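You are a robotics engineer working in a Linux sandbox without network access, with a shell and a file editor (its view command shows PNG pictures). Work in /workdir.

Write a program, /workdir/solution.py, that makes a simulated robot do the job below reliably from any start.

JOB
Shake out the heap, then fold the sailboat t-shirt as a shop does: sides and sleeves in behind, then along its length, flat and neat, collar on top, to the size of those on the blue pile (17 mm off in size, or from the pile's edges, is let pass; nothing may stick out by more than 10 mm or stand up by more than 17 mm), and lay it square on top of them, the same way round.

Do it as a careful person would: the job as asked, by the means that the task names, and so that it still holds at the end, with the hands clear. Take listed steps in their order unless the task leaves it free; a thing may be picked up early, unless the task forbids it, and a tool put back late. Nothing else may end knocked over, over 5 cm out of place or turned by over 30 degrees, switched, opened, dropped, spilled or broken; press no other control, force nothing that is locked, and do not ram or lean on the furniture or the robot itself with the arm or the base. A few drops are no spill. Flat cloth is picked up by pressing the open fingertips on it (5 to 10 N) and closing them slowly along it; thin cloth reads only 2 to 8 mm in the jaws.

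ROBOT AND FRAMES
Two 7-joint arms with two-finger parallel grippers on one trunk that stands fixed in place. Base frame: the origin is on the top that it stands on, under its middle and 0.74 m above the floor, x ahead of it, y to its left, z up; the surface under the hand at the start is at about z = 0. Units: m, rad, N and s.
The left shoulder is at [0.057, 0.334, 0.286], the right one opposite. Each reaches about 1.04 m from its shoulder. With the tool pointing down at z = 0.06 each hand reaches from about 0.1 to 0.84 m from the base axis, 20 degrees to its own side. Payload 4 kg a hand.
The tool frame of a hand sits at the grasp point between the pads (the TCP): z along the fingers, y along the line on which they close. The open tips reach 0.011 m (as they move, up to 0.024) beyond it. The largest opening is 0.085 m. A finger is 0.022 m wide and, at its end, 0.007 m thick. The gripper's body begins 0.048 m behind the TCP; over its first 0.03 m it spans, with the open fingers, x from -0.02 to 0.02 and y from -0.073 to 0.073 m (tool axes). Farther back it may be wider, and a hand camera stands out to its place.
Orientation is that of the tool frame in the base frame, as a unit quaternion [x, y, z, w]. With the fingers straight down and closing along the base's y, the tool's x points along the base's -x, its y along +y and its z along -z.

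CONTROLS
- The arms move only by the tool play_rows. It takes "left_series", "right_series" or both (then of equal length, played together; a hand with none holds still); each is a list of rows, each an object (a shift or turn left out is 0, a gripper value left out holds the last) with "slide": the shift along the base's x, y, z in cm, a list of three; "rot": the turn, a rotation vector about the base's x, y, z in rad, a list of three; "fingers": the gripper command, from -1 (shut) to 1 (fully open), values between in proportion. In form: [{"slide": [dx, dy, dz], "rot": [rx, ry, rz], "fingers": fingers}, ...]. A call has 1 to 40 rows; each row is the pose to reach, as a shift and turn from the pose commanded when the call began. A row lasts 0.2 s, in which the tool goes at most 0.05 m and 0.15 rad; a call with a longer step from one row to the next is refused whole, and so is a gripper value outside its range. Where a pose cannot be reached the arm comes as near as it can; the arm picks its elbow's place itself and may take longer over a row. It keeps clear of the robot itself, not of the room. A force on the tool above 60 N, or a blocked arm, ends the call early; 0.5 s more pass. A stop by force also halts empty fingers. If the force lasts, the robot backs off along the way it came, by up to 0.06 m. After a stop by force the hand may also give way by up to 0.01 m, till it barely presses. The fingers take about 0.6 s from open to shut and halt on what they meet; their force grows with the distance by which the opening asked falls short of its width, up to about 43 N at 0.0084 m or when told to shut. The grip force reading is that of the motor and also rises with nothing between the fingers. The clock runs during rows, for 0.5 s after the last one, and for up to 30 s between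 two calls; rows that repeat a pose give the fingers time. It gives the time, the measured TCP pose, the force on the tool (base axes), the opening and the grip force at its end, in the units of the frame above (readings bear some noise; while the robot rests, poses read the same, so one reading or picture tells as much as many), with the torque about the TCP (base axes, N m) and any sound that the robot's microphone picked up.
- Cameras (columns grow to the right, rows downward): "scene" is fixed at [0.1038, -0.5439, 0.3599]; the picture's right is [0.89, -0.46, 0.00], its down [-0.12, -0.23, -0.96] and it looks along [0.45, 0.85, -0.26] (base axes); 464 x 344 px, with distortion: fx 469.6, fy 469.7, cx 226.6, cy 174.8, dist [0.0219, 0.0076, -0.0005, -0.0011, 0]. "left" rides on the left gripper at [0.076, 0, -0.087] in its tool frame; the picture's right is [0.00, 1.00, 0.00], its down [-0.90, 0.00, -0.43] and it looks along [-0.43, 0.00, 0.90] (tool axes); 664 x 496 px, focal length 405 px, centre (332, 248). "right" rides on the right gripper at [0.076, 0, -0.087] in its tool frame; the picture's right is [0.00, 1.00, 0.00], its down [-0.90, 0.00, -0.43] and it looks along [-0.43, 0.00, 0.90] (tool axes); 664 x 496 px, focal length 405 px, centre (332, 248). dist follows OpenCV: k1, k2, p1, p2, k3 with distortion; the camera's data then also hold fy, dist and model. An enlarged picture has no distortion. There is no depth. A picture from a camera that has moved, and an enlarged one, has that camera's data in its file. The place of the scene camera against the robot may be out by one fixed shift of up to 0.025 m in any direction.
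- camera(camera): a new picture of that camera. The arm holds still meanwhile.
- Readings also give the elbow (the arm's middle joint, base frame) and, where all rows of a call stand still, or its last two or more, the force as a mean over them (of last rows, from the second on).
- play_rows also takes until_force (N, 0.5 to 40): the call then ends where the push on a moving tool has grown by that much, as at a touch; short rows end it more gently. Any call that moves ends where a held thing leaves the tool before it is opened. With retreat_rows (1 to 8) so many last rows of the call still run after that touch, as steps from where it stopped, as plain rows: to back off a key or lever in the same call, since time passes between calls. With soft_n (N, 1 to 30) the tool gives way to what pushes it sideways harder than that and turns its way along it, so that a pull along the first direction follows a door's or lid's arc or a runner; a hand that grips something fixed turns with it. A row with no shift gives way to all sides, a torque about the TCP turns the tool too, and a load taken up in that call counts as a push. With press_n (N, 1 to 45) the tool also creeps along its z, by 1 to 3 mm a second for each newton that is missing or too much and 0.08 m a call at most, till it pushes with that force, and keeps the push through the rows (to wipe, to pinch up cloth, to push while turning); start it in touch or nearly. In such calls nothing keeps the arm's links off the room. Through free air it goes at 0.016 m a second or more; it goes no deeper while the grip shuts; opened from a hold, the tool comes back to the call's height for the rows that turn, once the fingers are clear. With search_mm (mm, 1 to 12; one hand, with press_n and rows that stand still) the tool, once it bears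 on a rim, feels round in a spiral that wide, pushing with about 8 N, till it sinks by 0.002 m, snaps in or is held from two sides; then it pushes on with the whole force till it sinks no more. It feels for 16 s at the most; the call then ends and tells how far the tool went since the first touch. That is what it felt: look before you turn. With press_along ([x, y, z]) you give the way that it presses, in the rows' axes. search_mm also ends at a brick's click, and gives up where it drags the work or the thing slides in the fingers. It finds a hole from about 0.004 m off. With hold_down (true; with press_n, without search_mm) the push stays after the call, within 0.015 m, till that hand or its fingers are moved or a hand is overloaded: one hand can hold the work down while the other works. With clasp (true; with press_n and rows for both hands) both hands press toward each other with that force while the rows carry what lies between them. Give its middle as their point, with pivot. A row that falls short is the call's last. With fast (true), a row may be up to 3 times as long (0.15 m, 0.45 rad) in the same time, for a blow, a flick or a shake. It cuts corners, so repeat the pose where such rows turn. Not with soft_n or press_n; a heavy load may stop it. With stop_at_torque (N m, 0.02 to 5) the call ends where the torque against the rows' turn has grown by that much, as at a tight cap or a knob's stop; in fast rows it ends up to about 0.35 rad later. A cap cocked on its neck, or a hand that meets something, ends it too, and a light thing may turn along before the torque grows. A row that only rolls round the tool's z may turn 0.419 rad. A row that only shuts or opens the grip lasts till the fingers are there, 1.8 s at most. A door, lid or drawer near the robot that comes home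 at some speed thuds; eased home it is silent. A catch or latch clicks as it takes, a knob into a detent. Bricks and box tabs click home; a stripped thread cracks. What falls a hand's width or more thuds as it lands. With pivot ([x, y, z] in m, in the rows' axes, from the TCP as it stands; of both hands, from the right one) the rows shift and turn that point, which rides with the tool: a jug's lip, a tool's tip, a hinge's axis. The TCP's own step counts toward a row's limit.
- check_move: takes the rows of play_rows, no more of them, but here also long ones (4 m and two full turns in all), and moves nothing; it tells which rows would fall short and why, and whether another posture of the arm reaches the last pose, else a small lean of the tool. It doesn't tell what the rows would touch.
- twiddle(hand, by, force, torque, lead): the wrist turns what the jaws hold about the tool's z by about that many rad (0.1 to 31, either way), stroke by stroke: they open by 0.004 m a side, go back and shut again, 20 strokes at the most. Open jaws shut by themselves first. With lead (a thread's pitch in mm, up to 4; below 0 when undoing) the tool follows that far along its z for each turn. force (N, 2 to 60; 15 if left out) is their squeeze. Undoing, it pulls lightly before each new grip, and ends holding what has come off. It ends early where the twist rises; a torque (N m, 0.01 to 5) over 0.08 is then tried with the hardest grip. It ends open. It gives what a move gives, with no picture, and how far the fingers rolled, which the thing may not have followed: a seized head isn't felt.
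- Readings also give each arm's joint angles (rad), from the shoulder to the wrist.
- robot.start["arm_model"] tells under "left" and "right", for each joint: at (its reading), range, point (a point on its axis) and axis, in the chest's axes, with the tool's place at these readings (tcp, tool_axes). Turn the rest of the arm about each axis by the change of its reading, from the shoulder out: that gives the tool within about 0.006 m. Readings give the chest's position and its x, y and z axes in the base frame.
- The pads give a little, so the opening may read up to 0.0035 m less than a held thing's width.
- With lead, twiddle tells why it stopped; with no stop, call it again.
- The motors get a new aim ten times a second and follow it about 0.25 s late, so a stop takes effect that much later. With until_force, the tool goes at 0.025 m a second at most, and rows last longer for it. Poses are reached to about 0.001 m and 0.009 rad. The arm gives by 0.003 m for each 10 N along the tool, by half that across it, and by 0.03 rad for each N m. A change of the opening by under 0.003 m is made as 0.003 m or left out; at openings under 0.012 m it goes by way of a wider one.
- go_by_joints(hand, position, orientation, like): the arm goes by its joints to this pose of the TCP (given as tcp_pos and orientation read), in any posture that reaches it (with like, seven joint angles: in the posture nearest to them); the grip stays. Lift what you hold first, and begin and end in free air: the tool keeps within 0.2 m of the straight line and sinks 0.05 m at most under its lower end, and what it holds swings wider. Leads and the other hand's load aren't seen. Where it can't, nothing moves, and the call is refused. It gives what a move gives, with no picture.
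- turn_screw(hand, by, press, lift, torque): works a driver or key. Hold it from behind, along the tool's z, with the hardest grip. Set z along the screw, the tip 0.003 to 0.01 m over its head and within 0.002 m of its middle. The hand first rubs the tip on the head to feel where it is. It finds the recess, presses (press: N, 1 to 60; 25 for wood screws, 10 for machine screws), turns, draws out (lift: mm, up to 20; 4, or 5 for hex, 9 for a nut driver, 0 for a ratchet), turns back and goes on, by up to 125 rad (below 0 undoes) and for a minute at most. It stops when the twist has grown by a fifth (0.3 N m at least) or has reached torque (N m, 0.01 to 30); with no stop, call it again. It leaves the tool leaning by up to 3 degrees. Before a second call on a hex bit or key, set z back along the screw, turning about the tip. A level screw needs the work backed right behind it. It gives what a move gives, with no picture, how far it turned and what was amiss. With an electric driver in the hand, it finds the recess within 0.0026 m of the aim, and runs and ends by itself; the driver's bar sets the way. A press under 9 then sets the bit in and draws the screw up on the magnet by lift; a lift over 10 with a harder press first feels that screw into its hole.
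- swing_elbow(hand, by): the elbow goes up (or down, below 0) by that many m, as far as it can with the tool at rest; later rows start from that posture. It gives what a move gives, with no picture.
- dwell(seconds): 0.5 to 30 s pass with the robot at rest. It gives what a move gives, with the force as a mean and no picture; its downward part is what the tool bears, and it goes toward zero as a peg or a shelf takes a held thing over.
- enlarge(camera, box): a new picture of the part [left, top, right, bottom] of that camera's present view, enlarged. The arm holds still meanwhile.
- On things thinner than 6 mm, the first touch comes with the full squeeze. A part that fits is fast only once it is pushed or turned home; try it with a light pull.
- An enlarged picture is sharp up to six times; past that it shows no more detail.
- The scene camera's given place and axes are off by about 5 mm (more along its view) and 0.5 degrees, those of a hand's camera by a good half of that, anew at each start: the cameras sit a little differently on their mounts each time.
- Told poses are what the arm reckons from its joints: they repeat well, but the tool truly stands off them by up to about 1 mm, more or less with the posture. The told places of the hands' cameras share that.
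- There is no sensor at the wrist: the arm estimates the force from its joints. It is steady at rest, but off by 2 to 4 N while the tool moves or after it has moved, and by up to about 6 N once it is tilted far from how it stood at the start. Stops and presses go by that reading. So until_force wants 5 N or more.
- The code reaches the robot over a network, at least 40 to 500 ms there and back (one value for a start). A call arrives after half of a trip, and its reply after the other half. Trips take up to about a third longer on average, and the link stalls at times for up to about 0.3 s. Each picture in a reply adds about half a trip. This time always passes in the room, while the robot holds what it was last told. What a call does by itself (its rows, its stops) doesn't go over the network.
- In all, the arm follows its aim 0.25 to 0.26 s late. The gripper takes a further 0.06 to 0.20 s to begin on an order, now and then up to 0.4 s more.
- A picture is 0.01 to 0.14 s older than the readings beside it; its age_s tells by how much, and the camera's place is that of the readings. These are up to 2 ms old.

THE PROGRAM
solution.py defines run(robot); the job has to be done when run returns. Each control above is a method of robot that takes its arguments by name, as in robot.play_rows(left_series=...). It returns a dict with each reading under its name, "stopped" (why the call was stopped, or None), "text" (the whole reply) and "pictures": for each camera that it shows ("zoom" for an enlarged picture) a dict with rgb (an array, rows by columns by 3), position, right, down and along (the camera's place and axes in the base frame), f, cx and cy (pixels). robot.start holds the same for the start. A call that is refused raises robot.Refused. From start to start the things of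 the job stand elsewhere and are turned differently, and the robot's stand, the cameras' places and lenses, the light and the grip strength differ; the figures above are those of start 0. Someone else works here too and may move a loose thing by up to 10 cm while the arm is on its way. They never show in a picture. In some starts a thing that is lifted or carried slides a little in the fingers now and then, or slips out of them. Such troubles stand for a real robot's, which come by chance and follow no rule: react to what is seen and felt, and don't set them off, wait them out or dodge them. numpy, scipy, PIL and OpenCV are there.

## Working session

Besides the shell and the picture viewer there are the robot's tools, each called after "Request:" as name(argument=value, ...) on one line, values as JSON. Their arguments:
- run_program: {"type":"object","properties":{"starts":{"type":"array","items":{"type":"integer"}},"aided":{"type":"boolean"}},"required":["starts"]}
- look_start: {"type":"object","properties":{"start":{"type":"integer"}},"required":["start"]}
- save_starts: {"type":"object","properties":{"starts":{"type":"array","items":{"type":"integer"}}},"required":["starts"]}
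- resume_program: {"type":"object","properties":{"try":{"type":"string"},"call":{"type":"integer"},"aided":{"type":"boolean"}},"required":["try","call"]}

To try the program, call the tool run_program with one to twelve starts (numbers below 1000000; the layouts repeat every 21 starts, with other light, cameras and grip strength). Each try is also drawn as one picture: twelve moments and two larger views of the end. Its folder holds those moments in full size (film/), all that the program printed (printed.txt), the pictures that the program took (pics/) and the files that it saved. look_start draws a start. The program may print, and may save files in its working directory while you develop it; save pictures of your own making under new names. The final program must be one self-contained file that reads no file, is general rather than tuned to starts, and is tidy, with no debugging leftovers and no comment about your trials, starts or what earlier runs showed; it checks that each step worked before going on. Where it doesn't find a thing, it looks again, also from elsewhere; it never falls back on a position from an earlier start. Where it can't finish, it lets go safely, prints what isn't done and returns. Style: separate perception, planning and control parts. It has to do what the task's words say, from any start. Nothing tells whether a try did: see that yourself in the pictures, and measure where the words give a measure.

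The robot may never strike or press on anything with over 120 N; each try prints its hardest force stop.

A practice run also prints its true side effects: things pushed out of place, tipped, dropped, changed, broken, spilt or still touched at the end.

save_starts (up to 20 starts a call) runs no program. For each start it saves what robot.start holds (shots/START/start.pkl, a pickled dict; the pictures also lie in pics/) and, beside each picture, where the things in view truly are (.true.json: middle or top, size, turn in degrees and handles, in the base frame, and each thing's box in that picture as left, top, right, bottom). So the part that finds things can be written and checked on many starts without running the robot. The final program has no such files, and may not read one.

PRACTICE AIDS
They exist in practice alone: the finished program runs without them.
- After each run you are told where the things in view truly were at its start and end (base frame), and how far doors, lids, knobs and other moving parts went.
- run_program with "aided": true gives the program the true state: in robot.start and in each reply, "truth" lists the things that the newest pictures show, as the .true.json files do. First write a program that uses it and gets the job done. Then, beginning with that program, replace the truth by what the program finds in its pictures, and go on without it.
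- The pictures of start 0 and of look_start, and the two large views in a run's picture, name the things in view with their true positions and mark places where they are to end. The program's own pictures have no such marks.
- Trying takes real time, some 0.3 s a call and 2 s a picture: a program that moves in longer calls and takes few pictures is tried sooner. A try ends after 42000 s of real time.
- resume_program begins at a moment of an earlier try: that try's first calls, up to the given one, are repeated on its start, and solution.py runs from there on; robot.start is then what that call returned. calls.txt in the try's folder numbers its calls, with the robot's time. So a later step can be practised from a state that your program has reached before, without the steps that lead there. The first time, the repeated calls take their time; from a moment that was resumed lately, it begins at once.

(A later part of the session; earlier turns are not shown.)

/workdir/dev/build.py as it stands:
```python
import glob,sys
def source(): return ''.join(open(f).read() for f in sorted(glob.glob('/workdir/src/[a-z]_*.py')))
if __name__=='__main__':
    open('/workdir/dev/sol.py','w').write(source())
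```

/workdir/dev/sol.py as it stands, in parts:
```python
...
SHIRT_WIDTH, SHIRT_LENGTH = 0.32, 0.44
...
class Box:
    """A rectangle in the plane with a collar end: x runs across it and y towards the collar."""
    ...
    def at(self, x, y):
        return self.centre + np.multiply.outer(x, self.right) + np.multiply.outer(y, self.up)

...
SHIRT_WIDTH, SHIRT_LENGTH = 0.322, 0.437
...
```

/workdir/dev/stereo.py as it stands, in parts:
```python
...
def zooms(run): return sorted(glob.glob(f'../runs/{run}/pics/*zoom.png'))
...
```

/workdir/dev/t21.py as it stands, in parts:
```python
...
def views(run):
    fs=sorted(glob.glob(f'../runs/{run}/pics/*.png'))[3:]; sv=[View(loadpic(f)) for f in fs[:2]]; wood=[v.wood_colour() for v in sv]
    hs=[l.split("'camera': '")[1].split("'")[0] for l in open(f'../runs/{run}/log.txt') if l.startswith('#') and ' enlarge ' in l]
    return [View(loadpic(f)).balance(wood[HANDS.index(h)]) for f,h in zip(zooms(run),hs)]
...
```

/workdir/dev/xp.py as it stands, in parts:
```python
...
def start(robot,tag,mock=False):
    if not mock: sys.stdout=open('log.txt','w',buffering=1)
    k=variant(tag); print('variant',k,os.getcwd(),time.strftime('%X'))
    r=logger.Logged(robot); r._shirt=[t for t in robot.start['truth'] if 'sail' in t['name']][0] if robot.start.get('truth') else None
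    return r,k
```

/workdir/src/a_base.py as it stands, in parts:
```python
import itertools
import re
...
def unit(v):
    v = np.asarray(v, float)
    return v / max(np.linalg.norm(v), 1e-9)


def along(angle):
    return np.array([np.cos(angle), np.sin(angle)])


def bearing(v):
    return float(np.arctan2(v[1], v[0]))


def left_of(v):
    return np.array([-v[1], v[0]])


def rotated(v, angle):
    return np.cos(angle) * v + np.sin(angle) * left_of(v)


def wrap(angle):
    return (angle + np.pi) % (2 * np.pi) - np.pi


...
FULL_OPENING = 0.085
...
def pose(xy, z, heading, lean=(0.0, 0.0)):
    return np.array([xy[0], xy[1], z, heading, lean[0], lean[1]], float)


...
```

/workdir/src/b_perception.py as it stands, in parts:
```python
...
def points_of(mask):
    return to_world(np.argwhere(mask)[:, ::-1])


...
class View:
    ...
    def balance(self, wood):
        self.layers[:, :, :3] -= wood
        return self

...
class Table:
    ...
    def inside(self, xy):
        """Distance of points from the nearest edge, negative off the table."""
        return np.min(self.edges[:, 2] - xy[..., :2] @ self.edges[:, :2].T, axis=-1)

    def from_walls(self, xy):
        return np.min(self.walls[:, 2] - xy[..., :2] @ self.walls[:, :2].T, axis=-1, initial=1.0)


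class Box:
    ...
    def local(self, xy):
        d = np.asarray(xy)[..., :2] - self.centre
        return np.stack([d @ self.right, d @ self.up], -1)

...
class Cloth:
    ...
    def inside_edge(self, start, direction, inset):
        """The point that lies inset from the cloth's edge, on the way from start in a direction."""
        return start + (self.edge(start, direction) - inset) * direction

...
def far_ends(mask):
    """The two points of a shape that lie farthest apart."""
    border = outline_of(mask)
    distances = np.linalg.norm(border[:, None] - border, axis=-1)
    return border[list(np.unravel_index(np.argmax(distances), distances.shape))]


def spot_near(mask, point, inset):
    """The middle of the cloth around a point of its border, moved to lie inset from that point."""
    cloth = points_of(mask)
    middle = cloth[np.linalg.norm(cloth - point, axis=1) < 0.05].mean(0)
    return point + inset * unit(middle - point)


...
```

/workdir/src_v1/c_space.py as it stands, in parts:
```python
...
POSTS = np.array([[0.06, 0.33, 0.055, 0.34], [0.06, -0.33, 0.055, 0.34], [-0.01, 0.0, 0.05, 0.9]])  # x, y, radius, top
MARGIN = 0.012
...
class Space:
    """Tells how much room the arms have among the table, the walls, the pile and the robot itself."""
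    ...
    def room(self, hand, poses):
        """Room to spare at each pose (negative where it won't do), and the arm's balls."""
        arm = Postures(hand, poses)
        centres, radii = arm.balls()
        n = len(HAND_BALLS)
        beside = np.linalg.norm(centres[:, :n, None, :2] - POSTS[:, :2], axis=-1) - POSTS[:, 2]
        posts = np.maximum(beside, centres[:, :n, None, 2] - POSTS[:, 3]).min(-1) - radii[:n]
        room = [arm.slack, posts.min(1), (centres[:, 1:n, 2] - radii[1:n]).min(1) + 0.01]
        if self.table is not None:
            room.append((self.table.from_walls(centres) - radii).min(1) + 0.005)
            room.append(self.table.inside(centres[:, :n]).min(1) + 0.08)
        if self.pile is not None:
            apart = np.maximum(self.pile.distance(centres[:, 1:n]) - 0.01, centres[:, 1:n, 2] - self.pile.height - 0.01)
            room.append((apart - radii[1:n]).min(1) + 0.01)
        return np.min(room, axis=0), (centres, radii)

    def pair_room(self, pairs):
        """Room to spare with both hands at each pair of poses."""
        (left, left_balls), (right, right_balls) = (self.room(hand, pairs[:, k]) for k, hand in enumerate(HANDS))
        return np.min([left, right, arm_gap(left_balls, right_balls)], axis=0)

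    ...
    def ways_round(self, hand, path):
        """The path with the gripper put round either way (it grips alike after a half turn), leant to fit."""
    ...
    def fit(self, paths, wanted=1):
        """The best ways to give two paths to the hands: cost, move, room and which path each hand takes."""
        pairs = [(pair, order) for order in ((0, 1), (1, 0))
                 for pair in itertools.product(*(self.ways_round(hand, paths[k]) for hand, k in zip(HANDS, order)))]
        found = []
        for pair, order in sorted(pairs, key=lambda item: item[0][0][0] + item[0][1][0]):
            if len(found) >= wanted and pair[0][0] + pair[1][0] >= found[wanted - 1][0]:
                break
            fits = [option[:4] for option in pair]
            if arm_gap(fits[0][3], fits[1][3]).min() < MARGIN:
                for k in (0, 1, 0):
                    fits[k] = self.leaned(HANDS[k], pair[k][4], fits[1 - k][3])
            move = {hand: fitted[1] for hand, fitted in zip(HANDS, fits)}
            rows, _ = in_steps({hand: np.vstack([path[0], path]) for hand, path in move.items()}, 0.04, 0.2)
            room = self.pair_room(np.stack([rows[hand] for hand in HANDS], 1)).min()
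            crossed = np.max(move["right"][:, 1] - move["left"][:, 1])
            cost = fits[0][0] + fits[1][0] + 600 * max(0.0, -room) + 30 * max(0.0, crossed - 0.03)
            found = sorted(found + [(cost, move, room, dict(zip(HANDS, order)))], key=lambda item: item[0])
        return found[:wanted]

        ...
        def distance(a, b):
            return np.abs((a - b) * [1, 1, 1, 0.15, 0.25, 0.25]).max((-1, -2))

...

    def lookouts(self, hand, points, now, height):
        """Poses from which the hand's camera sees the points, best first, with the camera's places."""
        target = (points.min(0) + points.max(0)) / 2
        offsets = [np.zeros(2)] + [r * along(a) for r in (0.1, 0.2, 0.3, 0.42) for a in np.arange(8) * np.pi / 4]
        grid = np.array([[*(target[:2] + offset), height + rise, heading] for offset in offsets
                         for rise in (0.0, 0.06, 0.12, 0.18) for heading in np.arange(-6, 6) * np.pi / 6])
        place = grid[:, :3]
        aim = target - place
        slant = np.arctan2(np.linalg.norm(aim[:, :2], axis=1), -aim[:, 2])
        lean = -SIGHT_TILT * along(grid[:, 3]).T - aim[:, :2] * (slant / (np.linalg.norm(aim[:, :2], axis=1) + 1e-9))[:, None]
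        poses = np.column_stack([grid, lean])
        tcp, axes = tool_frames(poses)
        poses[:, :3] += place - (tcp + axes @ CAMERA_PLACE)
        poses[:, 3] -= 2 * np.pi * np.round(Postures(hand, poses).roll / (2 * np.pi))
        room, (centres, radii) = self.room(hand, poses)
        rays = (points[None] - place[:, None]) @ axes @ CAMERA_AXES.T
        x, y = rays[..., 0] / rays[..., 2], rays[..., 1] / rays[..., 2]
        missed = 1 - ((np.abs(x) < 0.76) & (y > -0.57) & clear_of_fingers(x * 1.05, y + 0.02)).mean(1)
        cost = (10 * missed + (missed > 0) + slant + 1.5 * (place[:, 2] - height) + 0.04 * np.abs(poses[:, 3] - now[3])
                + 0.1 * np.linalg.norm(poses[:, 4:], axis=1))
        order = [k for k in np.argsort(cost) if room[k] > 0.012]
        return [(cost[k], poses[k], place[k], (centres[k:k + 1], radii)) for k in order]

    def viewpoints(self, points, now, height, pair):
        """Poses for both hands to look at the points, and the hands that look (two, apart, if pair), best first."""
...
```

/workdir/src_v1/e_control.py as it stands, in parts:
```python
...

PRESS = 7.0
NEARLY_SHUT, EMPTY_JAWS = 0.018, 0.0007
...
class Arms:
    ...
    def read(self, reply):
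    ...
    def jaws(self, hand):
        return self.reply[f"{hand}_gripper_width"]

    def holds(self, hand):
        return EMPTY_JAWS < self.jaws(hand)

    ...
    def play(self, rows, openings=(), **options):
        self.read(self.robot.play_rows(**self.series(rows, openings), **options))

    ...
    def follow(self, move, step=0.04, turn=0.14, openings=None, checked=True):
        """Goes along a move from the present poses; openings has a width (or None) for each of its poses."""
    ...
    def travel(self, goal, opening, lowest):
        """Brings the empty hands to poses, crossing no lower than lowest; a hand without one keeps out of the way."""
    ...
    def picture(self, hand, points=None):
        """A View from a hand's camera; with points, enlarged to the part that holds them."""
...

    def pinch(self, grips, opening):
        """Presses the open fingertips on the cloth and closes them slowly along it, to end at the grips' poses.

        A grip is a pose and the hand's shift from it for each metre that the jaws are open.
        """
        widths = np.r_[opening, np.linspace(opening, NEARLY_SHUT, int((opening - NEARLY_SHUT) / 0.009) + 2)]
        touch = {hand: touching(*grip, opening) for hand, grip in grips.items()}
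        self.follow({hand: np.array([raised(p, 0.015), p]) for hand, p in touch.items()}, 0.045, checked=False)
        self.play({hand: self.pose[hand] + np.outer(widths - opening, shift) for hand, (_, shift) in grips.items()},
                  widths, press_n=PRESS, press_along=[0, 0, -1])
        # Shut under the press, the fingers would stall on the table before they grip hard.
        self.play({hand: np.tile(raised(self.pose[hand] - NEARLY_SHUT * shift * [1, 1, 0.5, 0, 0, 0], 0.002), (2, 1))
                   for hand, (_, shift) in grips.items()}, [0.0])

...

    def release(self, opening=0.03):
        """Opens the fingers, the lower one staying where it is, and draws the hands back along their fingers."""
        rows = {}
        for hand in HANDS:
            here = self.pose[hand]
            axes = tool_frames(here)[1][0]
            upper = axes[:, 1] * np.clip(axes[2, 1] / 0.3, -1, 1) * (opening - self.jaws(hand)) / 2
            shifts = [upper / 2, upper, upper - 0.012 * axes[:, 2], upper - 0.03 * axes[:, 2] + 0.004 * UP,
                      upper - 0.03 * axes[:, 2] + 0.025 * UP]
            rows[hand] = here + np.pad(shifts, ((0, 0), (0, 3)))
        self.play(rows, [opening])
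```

```bash
cd /workdir && cat > src/d_plan.py <<'EOF'


# ----------------------------------------------------------------------------
# Planning: the steps
#
# Places on the shirt are (x, y): from its middle line, and up from its hem.
# ----------------------------------------------------------------------------

BODY_OUTLINE = np.array([[0.161, 0.0], [0.158, 0.25], [0.16, 0.37], [0.125, 0.398], [0.052, 0.437]])
SLEEVE_OUTLINE = np.array([[0.2, 0.25], [0.232, 0.32], [0.19, 0.365]])
ON_TABLE, ON_LAYERS, LAID = 0.004, 0.008, 0.012
LEVEL = np.zeros(2)
INSET = 0.024
HEM_LINE, CHEST_LINE = -0.0085, 0.008  # fold lines against the pile's side, so that the chest covers the rest
SLEEVE_BELOW_COLLAR, HEM_BELOW_COLLAR = 0.127, 0.027
LENGTH_SKEW = 0.0
STACK = dict(depth=0.05, opening=0.05, lean=0.12, skew=0.0, run=0.012, end_lean=0.5, x=0.068, z=0.014)


class Grip:
    """A pinch across the cloth's edge: where the fingers meet, and the direction that leads off the cloth."""

    def __init__(self, place, outward, z=ON_TABLE, lean=0.0):
        self.place, self.outward = place, outward
        self.pose = pose(place, z, bearing(outward) + np.pi / 2, lean * outward)


class Step:
    """What the hands do from pinch to release; Space.fit decides which hand takes which path.

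    A step with a shake has it at that knot of its paths, and its fingers close from both sides.
    Otherwise the inner finger stays where it is and the outer one comes to it.
    """

    def __init__(self, grips, paths, opening, pace, shake=None, drawback=0.0):
        self.grips, self.paths, self.opening = grips, paths, opening
        self.pace, self.shake, self.drawback = pace, shake, drawback


def ranked(space, steps, wanted=1):
    """The best ways to do one of the steps, which come with growing drawback: cost, step, move, each hand's grip."""
    found = []
    for step in steps:
        if found and step.drawback > found[0][0] - 1:
            break
        found += [(cost + step.drawback, step, move, {hand: step.grips[k] for hand, k in order.items()})
                  for cost, move, _, order in space.fit(step.paths, wanted)]
        found.sort(key=lambda option: option[0])
    return found[:wanted]


def on_shirt(body, x, y):
    return body.at(x, y - body.length / 2)


def carry_over(grips, stations, half, final_turns=(0.0, 0.0), lift=0.08):
    """Two paths that lift two grips and take them side by side through stations (middle, z, lean) of one direction.

    The first grip ends on the left of that direction; the fingers end closing along it, but for
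    final_turns. The first station is knot 8.
    """
    first_middle, first_z, first_lean = stations[0]
    direction = unit(stations[-1][0] - first_middle)
    middle, span = (grips[0].place + grips[1].place) / 2, grips[0].place - grips[1].place
    turn = wrap(bearing(left_of(direction)) - bearing(span))
    paths = []
    for side, grip, final_turn in zip((1, -1), grips, final_turns):
        heading = grip.pose[3]
        change = turn + wrap(2 * (bearing(direction) + np.pi / 2 + final_turn - heading - turn)) / 2
        knots = [grip.pose, pose(grip.place, lift, heading, grip.pose[4:] / 2)]
        for share in np.arange(1, 7) / 7:
            apart = np.linalg.norm(span) / 2 * (1 - share) + half * share
            place = middle + share * (first_middle - middle) + side * apart * along(bearing(span) + share * turn)
            lean = share * first_lean + max(0.0, 0.5 - share) * grip.pose[4:]
            knots.append(pose(place, lift + (first_z - lift) * share ** 0.5, heading + share * change, lean))
        knots += [pose(place + side * half * left_of(direction), z, heading + change, lean) for place, z, lean in stations]
        paths.append(np.array(knots))
    return paths


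def lay_down(grips, half, end, direction, drop, opening):
    """Hangs the shirt from two grips, shakes it, and lays it down on a slope that ends at end."""
    run = drop + 0.02
    stations = [(end - 0.62 * run * direction, drop + 0.03, LEVEL)]
    stations += [(end - share * run * direction, LAID + share * (drop - LAID), LEVEL) for share in np.linspace(1, 0, 5)]
    return Step(grips, carry_over(grips, stations, half), opening, 0.045, shake=8)


def hem_lay(corners, print_way, site):
    """Takes the shirt by the corners of its hem, so that the print faces print_way, and lays it face down on a site."""
    corners = sorted(corners, key=lambda corner: -corner @ left_of(print_way))
    across = unit(corners[0] - corners[1])
    grips = [Grip(corner, left_of(side * across)) for corner, side in zip(corners, (1, -1))]
    return lay_down(grips, 0.153, on_shirt(site, 0.0, 0.026), -site.up, 0.44, 0.04)


def fold_over(grip, end, end_z, direction):
    """A path that goes up and down at about 45 degrees, so that the flap does not pull at the rest."""
    share = np.linspace(0, 1, 7)
    start_z, span = grip.pose[2], end - grip.place
    z = start_z + share * (end_z - start_z) + 0.88 * np.linalg.norm(span) * np.minimum(share, 1 - share)
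    leans = np.outer(np.clip(1.25 * share, 0, 1), 0.4 * direction - grip.pose[4:]) + grip.pose[4:]
    skew = wrap(bearing(grip.outward) - bearing(-direction))
    return np.column_stack([grip.place + np.outer(share, span), z, grip.pose[3] - 2 * skew * share, leans])


def side_holds(cloth, body, side):
    """Where to take a side of the shirt: at the corner of the hem, and at the sleeve."""
    out = side * body.right
    hem = cloth.inside_edge(on_shirt(body, side * 0.13, 0.06), -body.up, 0.013)
    reach = min(side * body.local(cloth.inside_edge(hem - 0.03 * out, out, 0.0))[0], body.width / 2)
    sleeve = cloth.inside_edge(on_shirt(body, 0.0, body.length - SLEEVE_BELOW_COLLAR), out, INSET)
    return body.at(side * (reach - INSET), body.local(hem)[1]), sleeve


def side_folds(holds, body, side, pile, sleeve_z=0.018):
    """Ways to fold one side in over the back, with the fingers closing straight across the edge or askew."""
    for skews in ((0.0, 0.0), (-0.6, 0.0), (0.0, 0.6), (0.0, -0.6), (-0.6, 0.6)):
        grips = [Grip(place, rotated(side * body.right, side * skew)) for place, skew in zip(holds, skews)]
        paths = []
        for grip, line, end_z in zip(grips, (HEM_LINE, CHEST_LINE), (LAID, sleeve_z)):
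            x, y = body.local(grip.place)
            paths.append(fold_over(grip, body.at(side * (pile.width + 2 * line) - x, y), end_z, -side * body.right))
        yield Step(grips, paths, 0.036, 0.025, drawback=3 * np.abs(skews).sum())


def hem_holds(cloth, strip):
    """Where to take the hem when both sides are folded in."""
    reaches = [cloth.reaches(strip, side, [0.04 - strip.length / 2])[0] for side in (1, -1)]
    return [cloth.inside_edge(strip.at(side * (reach - 0.025), 0.0), -strip.up, INSET) for side, reach in zip((1, -1), reaches)]


def length_folds(holds, strip):
    """Ways to fold the hem up to just below the shoulders."""
    for drawback, skew in ((0.0, LENGTH_SKEW), (1.5, 0.37 - LENGTH_SKEW), (3.0, 0.7)):
        grips = [Grip(place, rotated(-strip.up, side * skew), ON_LAYERS) for place, side in zip(holds, (1, -1))]
        half = np.linalg.norm(holds[0] - holds[1]) / 2 - 0.003
        ends = [strip.at(side * half, strip.length / 2 - HEM_BELOW_COLLAR - INSET) for side in (1, -1)]
        yield Step(grips, [fold_over(grip, end, 0.024, strip.up) for grip, end in zip(grips, ends)], 0.04, 0.03,
                   drawback=drawback)


def stackings(packet, pile):
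    """Ways to lift the packet, collar underneath, by its open end, and to lay it on the pile turned over, fold first."""
    hanging = packet.length - STACK["depth"]
    y = hanging - packet.length / 2
    end, run = pile.at(0.0, y), hanging + STACK["run"]
    for drawback, skew, lean in ((0.0, STACK["skew"], STACK["end_lean"]), (2.0, 0.4 - STACK["skew"], STACK["end_lean"]), (4.0, 0.4, 0.2)):
        grips = [Grip(packet.at(side * STACK["x"], y), rotated(packet.up, -side * skew), ON_LAYERS, STACK["lean"]) for side in (1, -1)]
        stations = [(end - run * pile.up, pile.height + hanging + 0.04, LEVEL)]
        stations += [(end - share * run * pile.up,
                      pile.height + STACK["z"] * (1 - share) + hanging * share + 0.012 * np.sin(np.pi * share),
                      (1 - share) * lean * pile.up) for share in np.linspace(1, 0, 5)]
        paths = carry_over(grips, stations, STACK["x"], (skew, -skew), hanging + 0.07)
        yield Step(grips, paths, STACK["opening"], 0.035, drawback=drawback)


# ----------------------------------------------------------------------------
# Planning: where on the table to work
# ----------------------------------------------------------------------------

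def dense(polygon, spacing=0.04):
    return np.concatenate([np.linspace(a, b, int(np.linalg.norm(b - a) / spacing) + 2)[:-1]
                           for a, b in zip(polygon, np.roll(polygon, -1, 0))])


def mirrored(half):
    return np.vstack([half, (half * [-1, 1])[::-1]])


def clearance(space, xy):
    """How far points on the table are from its edges, the walls, the pile and the robot."""
    posts = (np.linalg.norm(xy[..., None, :] - POSTS[:, :2], axis=-1) - POSTS[:, 2]).min(-1)
    return np.min([space.pile.distance(xy) - 0.011, space.table.inside(xy), space.table.from_walls(xy) - 0.01,
                   posts - 0.02, xy[..., 0] - 0.08], axis=0)


def clear_places(space, shapes, angle, most):
    """A few places, well apart, for the origin of shapes (points, clearance wanted, weight), each with its cost."""
    grid = np.mgrid[0.1:0.85:0.01, -0.6:0.6:0.01].reshape(2, -1).T
    grid = grid[clearance(space, grid) > 0.08]
    frame, cost = Box(LEVEL, angle, 0, 0), np.linalg.norm(grid - [0.45, 0.0], axis=1)
    for points, wanted, weight in shapes:
        cost += weight * np.clip(wanted - clearance(space, grid[:, None] + frame.at(*points.T)).min(1), 0, None)
    places = []
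    for k in np.argsort(cost):
        if len(places) == most or cost[k] > cost.min() + 6:
            break
        if all(np.linalg.norm(grid[k] - place) > 0.03 for _, place in places):
            places.append((cost[k], grid[k]))
    return places


def folding_cost(space, body, limit):
    """How awkward it is for the arms to lay the shirt on a site, fold it there and take it to the pile."""
    lay = hem_lay([on_shirt(body, side * 0.153, 0.008) for side in (1, -1)], -body.up, body)
    lay.paths = [path[lay.shake:] for path in lay.paths]
    tasks = [side_folds([on_shirt(body, side * x, y) for x, y in ((0.137, 0.013), (0.195, 0.315))], body, side, space.pile)
             for side in (1, -1)]
    tasks += [[lay], length_folds([on_shirt(body, side * 0.064, INSET) for side in (1, -1)], body),
              stackings(Box(on_shirt(body, 0.0, 0.325), body.angle, space.pile.width, space.pile.length), space.pile)]
    total = 0.0
    for steps in tasks:
        if total < limit:
            total += ranked(space, steps)[0][0]
    return total


def choose_site(space):
    """Where the shirt is to lie for folding, as a Box."""
    middle = [0.0, SHIRT_LENGTH / 2]
    shapes = [(dense(mirrored(BODY_OUTLINE)) - middle, 0.025, 600), (mirrored(SLEEVE_OUTLINE) - middle, 0.015, 300)]
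    sites = [(cost, Box(place, angle, SHIRT_WIDTH, SHIRT_LENGTH)) for angle in np.radians(np.arange(0, 360, 10))
             for cost, place in clear_places(space, shapes, angle, 4)]
    least, best = np.inf, None
    for cost, site in sorted(sites, key=lambda item: item[0]):
        if cost + 3 > least:
            break
        cost += folding_cost(space, site, least - cost)
        if cost < least:
            least, best = cost, site
    return best


def heap_grips(mask):
    """Grips on the two far ends of a heap, where the sleeves tend to lie; first the slimmer end."""
    cloth = points_of(mask)
    ends = sorted(far_ends(mask), key=lambda end: np.sum(np.linalg.norm(cloth - end, axis=1) < 0.05))
    line = bearing(ends[1] - ends[0])
    return [Grip(spot_near(mask, end, 0.018), along(line + turn)) for end, turn in zip(ends, HEAP_TURNS)]


HEAP_TURNS = np.radians([98, -39])


def choose_shake_out(space, grips, site):
    """The step that shakes the heap out, and the Box round where the shirt then lies."""
    shapes = [(dense(mirrored(np.array([[0.18, -0.27], [0.17, -0.08], [0.22, -0.04], [0.22, 0.02]]))), 0.025, 500)]
    now = bearing(grips[0].place - grips[1].place) - np.pi / 2
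    options = [(cost + 0.3 * abs(turn), end, now + turn) for turn in np.radians(np.arange(-150, 151, 15))
               for cost, end in clear_places(space, shapes, now + turn, 2)]
    least, best = np.inf, None
    for cost, end, angle in sorted(options, key=lambda option: option[0]):
        if cost + 1 > least:
            break
        way = along(angle)
        step = lay_down(grips, 0.195, end, way, 0.30, 0.055)
        following = hem_lay([end - 0.235 * way + side * 0.15 * left_of(way) for side in (1, -1)], -way, site)
        cost += space.fit(step.paths)[0][0] + space.fit(following.paths)[0][0]
        if cost < least:
            least, best = cost, (step, Box(end - 0.12 * way, angle, 0.46, 0.36))
    return best


def pats(places, heights):
    """Paths that bring the fingertips down on one or two places."""
    heading = bearing(places[-1] - places[0])
    return [np.array([pose(place, height + rise, heading) for rise in (0.04, 0.0)]) for place, height in zip(places, heights)]
EOF
python - <<'EOF'
import re
p='/workdir/src/c_space.py'; s=open(p).read()
s=s.replace('''centres[:, 1:n, 2] - self.pile.height - 0.01)''','''centres[:, 1:n, 2] - self.pile.height)''')
s=s.replace('''        """The best ways to give two paths to the hands: cost, move, room and which path each hand takes."""
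''','''        """The best ways to give one or two paths to the hands: cost, move, room and which path each hand takes."""
        if len(paths) == 1:
            found = [(cost + 600 * max(0.0, -room), {hand: path}, room, {hand: 0})
                     for hand in HANDS for cost, path, room, _, _ in self.ways_round(hand, paths[0])]
            return sorted(found, key=lambda item: item[0])[:wanted]
''')
s=s.replace('''    def lookouts(self''','''    def step_aside(self, poses, hand):
        """A pose a short way beside a hand's, from which its camera gets a second view."""
        options = [{**poses, hand: poses[hand] + np.r_[0.08 * along(poses[hand][3] + angle), 0, 0, 0, 0]}
                   for angle in (np.pi / 2, -np.pi / 2, 0.0, np.pi)]
        room = self.pair_room(np.array([[option[name] for name in HANDS] for option in options]))
        return options[np.argmax(room.clip(max=MARGIN))][hand]

    def lookouts(self''')
open(p,'w').write(s)
p='/workdir/src/e_control.py'; s=open(p).read()
s=s.replace('''    def pinch(self''','''    def look_twice(self, points, height, lowest):
        """Two views of the points by one camera, a step apart, to tell heights from."""
        goal, (hand,) = self.space.viewpoints(points, self.pose, height, False)
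        self.travel(goal, FULL_OPENING, lowest)
        first = self.picture(hand, points)
        self.follow({hand: self.space.step_aside(goal, hand)[None]})
        return [view.balance(self.wood[hand]) for view in (first, self.picture(hand, points))]

    def pinch(self''')
s=s.replace('''    def release(self, opening=0.03):''','''    def pat(self, move):
        """Presses with the fingertips at the end of a move, and goes back to its start."""
        self.follow({hand: path[1:] for hand, path in move.items()})
        self.play({hand: np.tile(self.pose[hand], (3, 1)) for hand in move}, press_n=PAT, press_along=[0, 0, -1])
        self.follow({hand: path[:1] for hand, path in move.items()})

    def release(self, hands, opening=0.03):''')
s=s.replace('''        rows = {}
        for hand in HANDS:
            here''','''        rows = {}
        for hand in hands:
            here''')
s=s.replace("PRESS = 7.0","PRESS, PAT = 7.0, 10.0")
s+='''
    def let_go(self):
        """Sets down whatever the hands hold, and lifts them clear."""
        def level(z):
            return {hand: np.r_[here[:2], z, here[3:]][None] for hand, here in self.pose.items()}

        holding = [hand for hand in HANDS if self.jaws(hand) < 0.015]
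        with contextlib.suppress(Failure, self.robot.Refused):
            if holding:
                self.follow({hand: level(min(self.pose[hand][2], 0.09))[hand] for hand in holding})
        self.play({hand: np.tile(self.pose[hand], (2, 1)) for hand in HANDS}, [0.04])
        with contextlib.suppress(Failure, self.robot.Refused):
            self.follow({hand: level(max(self.pose[hand][2], 0.18))[hand] for hand in HANDS})
'''
open(p,'w').write(s)
p='/workdir/src/a_base.py'; s=open(p).read()
s=s.replace("import itertools","import contextlib\nimport itertools")
open(p,'w').write(s)
EOF
cat dev/stereo.py dev/frame.py dev/util.py | head -120; ls runs/014_start12 runs/014_start12/pics
```

```text
"""Plane-sweep height maps in a box frame (collar up)."""
import numpy as np,cv2,glob,re
from top import loadpic
from sol import Box
def warp(p,img,box,hx,hy,res,z):
    o=np.r_[box.at(-hx,hy),z]; M=np.column_stack([np.r_[box.right*res,0],np.r_[-box.up*res,0],o-p['position']])
    K=np.array([[p['f'],0,p['cx']],[0,p['f'],p['cy']],[0,0,1]]); A=np.array([p['right'],p['down'],p['along']])
    return cv2.warpPerspective(img,K@A@M,(int(2*hx/res),int(2*hy/res)),flags=cv2.INTER_LINEAR|cv2.WARP_INVERSE_MAP)
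def heights(p,q,box,hx,hy,res=0.001,zs=np.arange(-0.008,0.105,0.001),win=3.0):
    g=[]
    for k in(p,q):
        a=np.log(k['rgb'].astype('f4').mean(2)+5); a=cv2.GaussianBlur(a,(0,0),0.8)-cv2.GaussianBlur(a,(0,0),5); g.append(a/np.sqrt(cv2.GaussianBlur(a*a,(0,0),5)+2e-5))
    B=lambda a:cv2.GaussianBlur(a,(0,0),win); S=[]
    for z in zs:
        a,b=(warp(k,i,box,hx,hy,res,z) for k,i in zip((p,q),g)); S.append(B(a*b)/np.sqrt(B(a*a)*B(b*b)+1e-4))
    S=np.array(S); k=S.argmax(0); top=S.max(0)
    # highest good peak wins (things above hide what is below)
    h=zs[k].astype('f4'); h=cv2.medianBlur(h,5)
    col=np.zeros(h.shape+(3,),'u1')
    for n,z in enumerate(zs):
        m=np.abs(h-z)<5e-4
        if m.any(): col[m]=warp(p,p['rgb'],box,hx,hy,res,z)[m]
    return h,top,col
def show(h,top,col,lo,hi,marks=None):
    c=cv2.applyColorMap((np.clip((h-lo)/(hi-lo),0,1)*255).astype('u1'),cv2.COLORMAP_TURBO); c[top<0.45]=0
    col=col[:,:,::-1].copy()
    for im in(c,col):
        for m in marks or []: cv2.rectangle(im,m[:2],m[2:],(255,255,255),1)
    return np.vstack([col,c])
def zooms(run): return sorted(glob.glob(f'../runs/{run}/pics/*zoom.png'))
def truepile(s):
    import json
    for f in glob.glob(f'../shots/{s%21}/pics/*.true.json')+glob.glob(f'shots/{s%21}/pics/*.true.json'):
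        d=json.load(open(f)); d=d if isinstance(d,list) else d.get('things',d)
        for t in d:
            if 'folded' in t['name'] and t['centre'][2]>0.02: return Box(t['centre'][:2],np.radians(t['yaw']+90),0.189,0.229,0.042)
import re,numpy as np,cv2
from stereo import *
def nums(t): return [float(x) for x in re.findall(r'-?\d+\.?\d*(?:e-?\d+)?',t)]
def body_of(run):
    L=open(f'../runs/{run}/log.txt').read()
    s=nums(re.search(r'^SITE (.*)',L,re.M)[1]); b=nums(re.search(r'^BODY (.*)',L,re.M)[1])
    site=Box(s[:2],s[2],0,0); body=Box(site.at(b[0],b[1]),s[2]+b[2],b[3],b[4])
    grips=[nums(m) for m in re.findall(r'^SIDE -?1 \w+ (\[\[.*\n.*)',L,re.M)]
    return body,grips
def pic(f,box,hx,hy,res=0.0015,z=0.006):
    p=loadpic(f); im=warp(p,p['rgb'],box,hx,hy,res,z)[:,:,::-1].astype('f4'); im=np.clip(im*125/np.median(im[im.sum(2)>0]),0,255).astype('u1').copy()
    return im,lambda x,y:(int(round((x+hx)/res)),int(round((hy-y)/res)))
import json,glob,cv2,numpy as np
from top import loadpic
from sheet import sheet
def truth(s):
    T={}
    for c in ('scene','left','right'):
        for t in json.load(open(f'/workdir/shots/{s%21}/pics/000_{c}.true.json'))['things']: T[t['name'],t['centre'][2]]=t
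    return T['sailboat t-shirt',0.032],T['folded t-shirt',0.031]
def rgbmap(p,z=0.0):
    import sol
    v=sol.View(p); plane=np.column_stack([[sol.CELL,0,0],[0,sol.CELL,0],np.r_[sol.MAP_ORIGIN,z]-v.place])
    return cv2.warpPerspective(np.ascontiguousarray(p['rgb'][:,:,::-1]),v.lens@v.axes@plane,sol.MAP_SIZE,flags=cv2.INTER_LINEAR|cv2.WARP_INVERSE_MAP)
def upright(im): return np.ascontiguousarray(im.transpose(1,0,*range(2,im.ndim))[::-1,::-1])
def poly(im,pts,col,closed=True,w=1):
    import sol
    cv2.polylines(im,[np.round(sol.to_cell(np.asarray(pts))*16).astype('i4')],closed,col,w,cv2.LINE_AA,4)
runs/014_start12:
calls.txt
film
film.png
log.txt
pics
printed.txt
solution.py

runs/014_start12/pics:
000_left.json
000_left.png
000_right.json
000_right.png
000_scene.json
000_scene.png
003_left.json
003_left.png
004_right.json
004_right.png
011_left.json
011_left.png
012_right.json
012_right.png
017_zoom.json
017_zoom.png
018_zoom.json
018_zoom.png
040_zoom.json
040_zoom.png
063_zoom.json
063_zoom.png
082_zoom.json
082_zoom.png
098_zoom.json
098_zoom.png
101_zoom.json
101_zoom.png
125_zoom.json
125_zoom.png
128_zoom.json
128_zoom.png
130_scene.json
130_scene.png
152_zoom.json
152_zoom.png
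155_zoom.json
155_zoom.png
156_scene.json
156_scene.png
183_zoom.json
183_zoom.png
186_zoom.json
186_zoom.png
```

```bash
cd /workdir/dev && python build.py && cat > t22.py <<'EOF'
from t21 import *
from stereo import truepile
ims=[]
for s in (12,60,18,81):
    V=views(f'014_start{s}'); zs=zooms(f'014_start{s}')
    for k in (-2,-1):
        ims.append(cv2.resize(cv2.imread(zs[k]),(443,331)))
cv2.imwrite('../view/a.png',np.vstack([np.hstack(ims[:4]),np.hstack(ims[4:])]))
EOF
python t22.py
```

```text
(no output)
```

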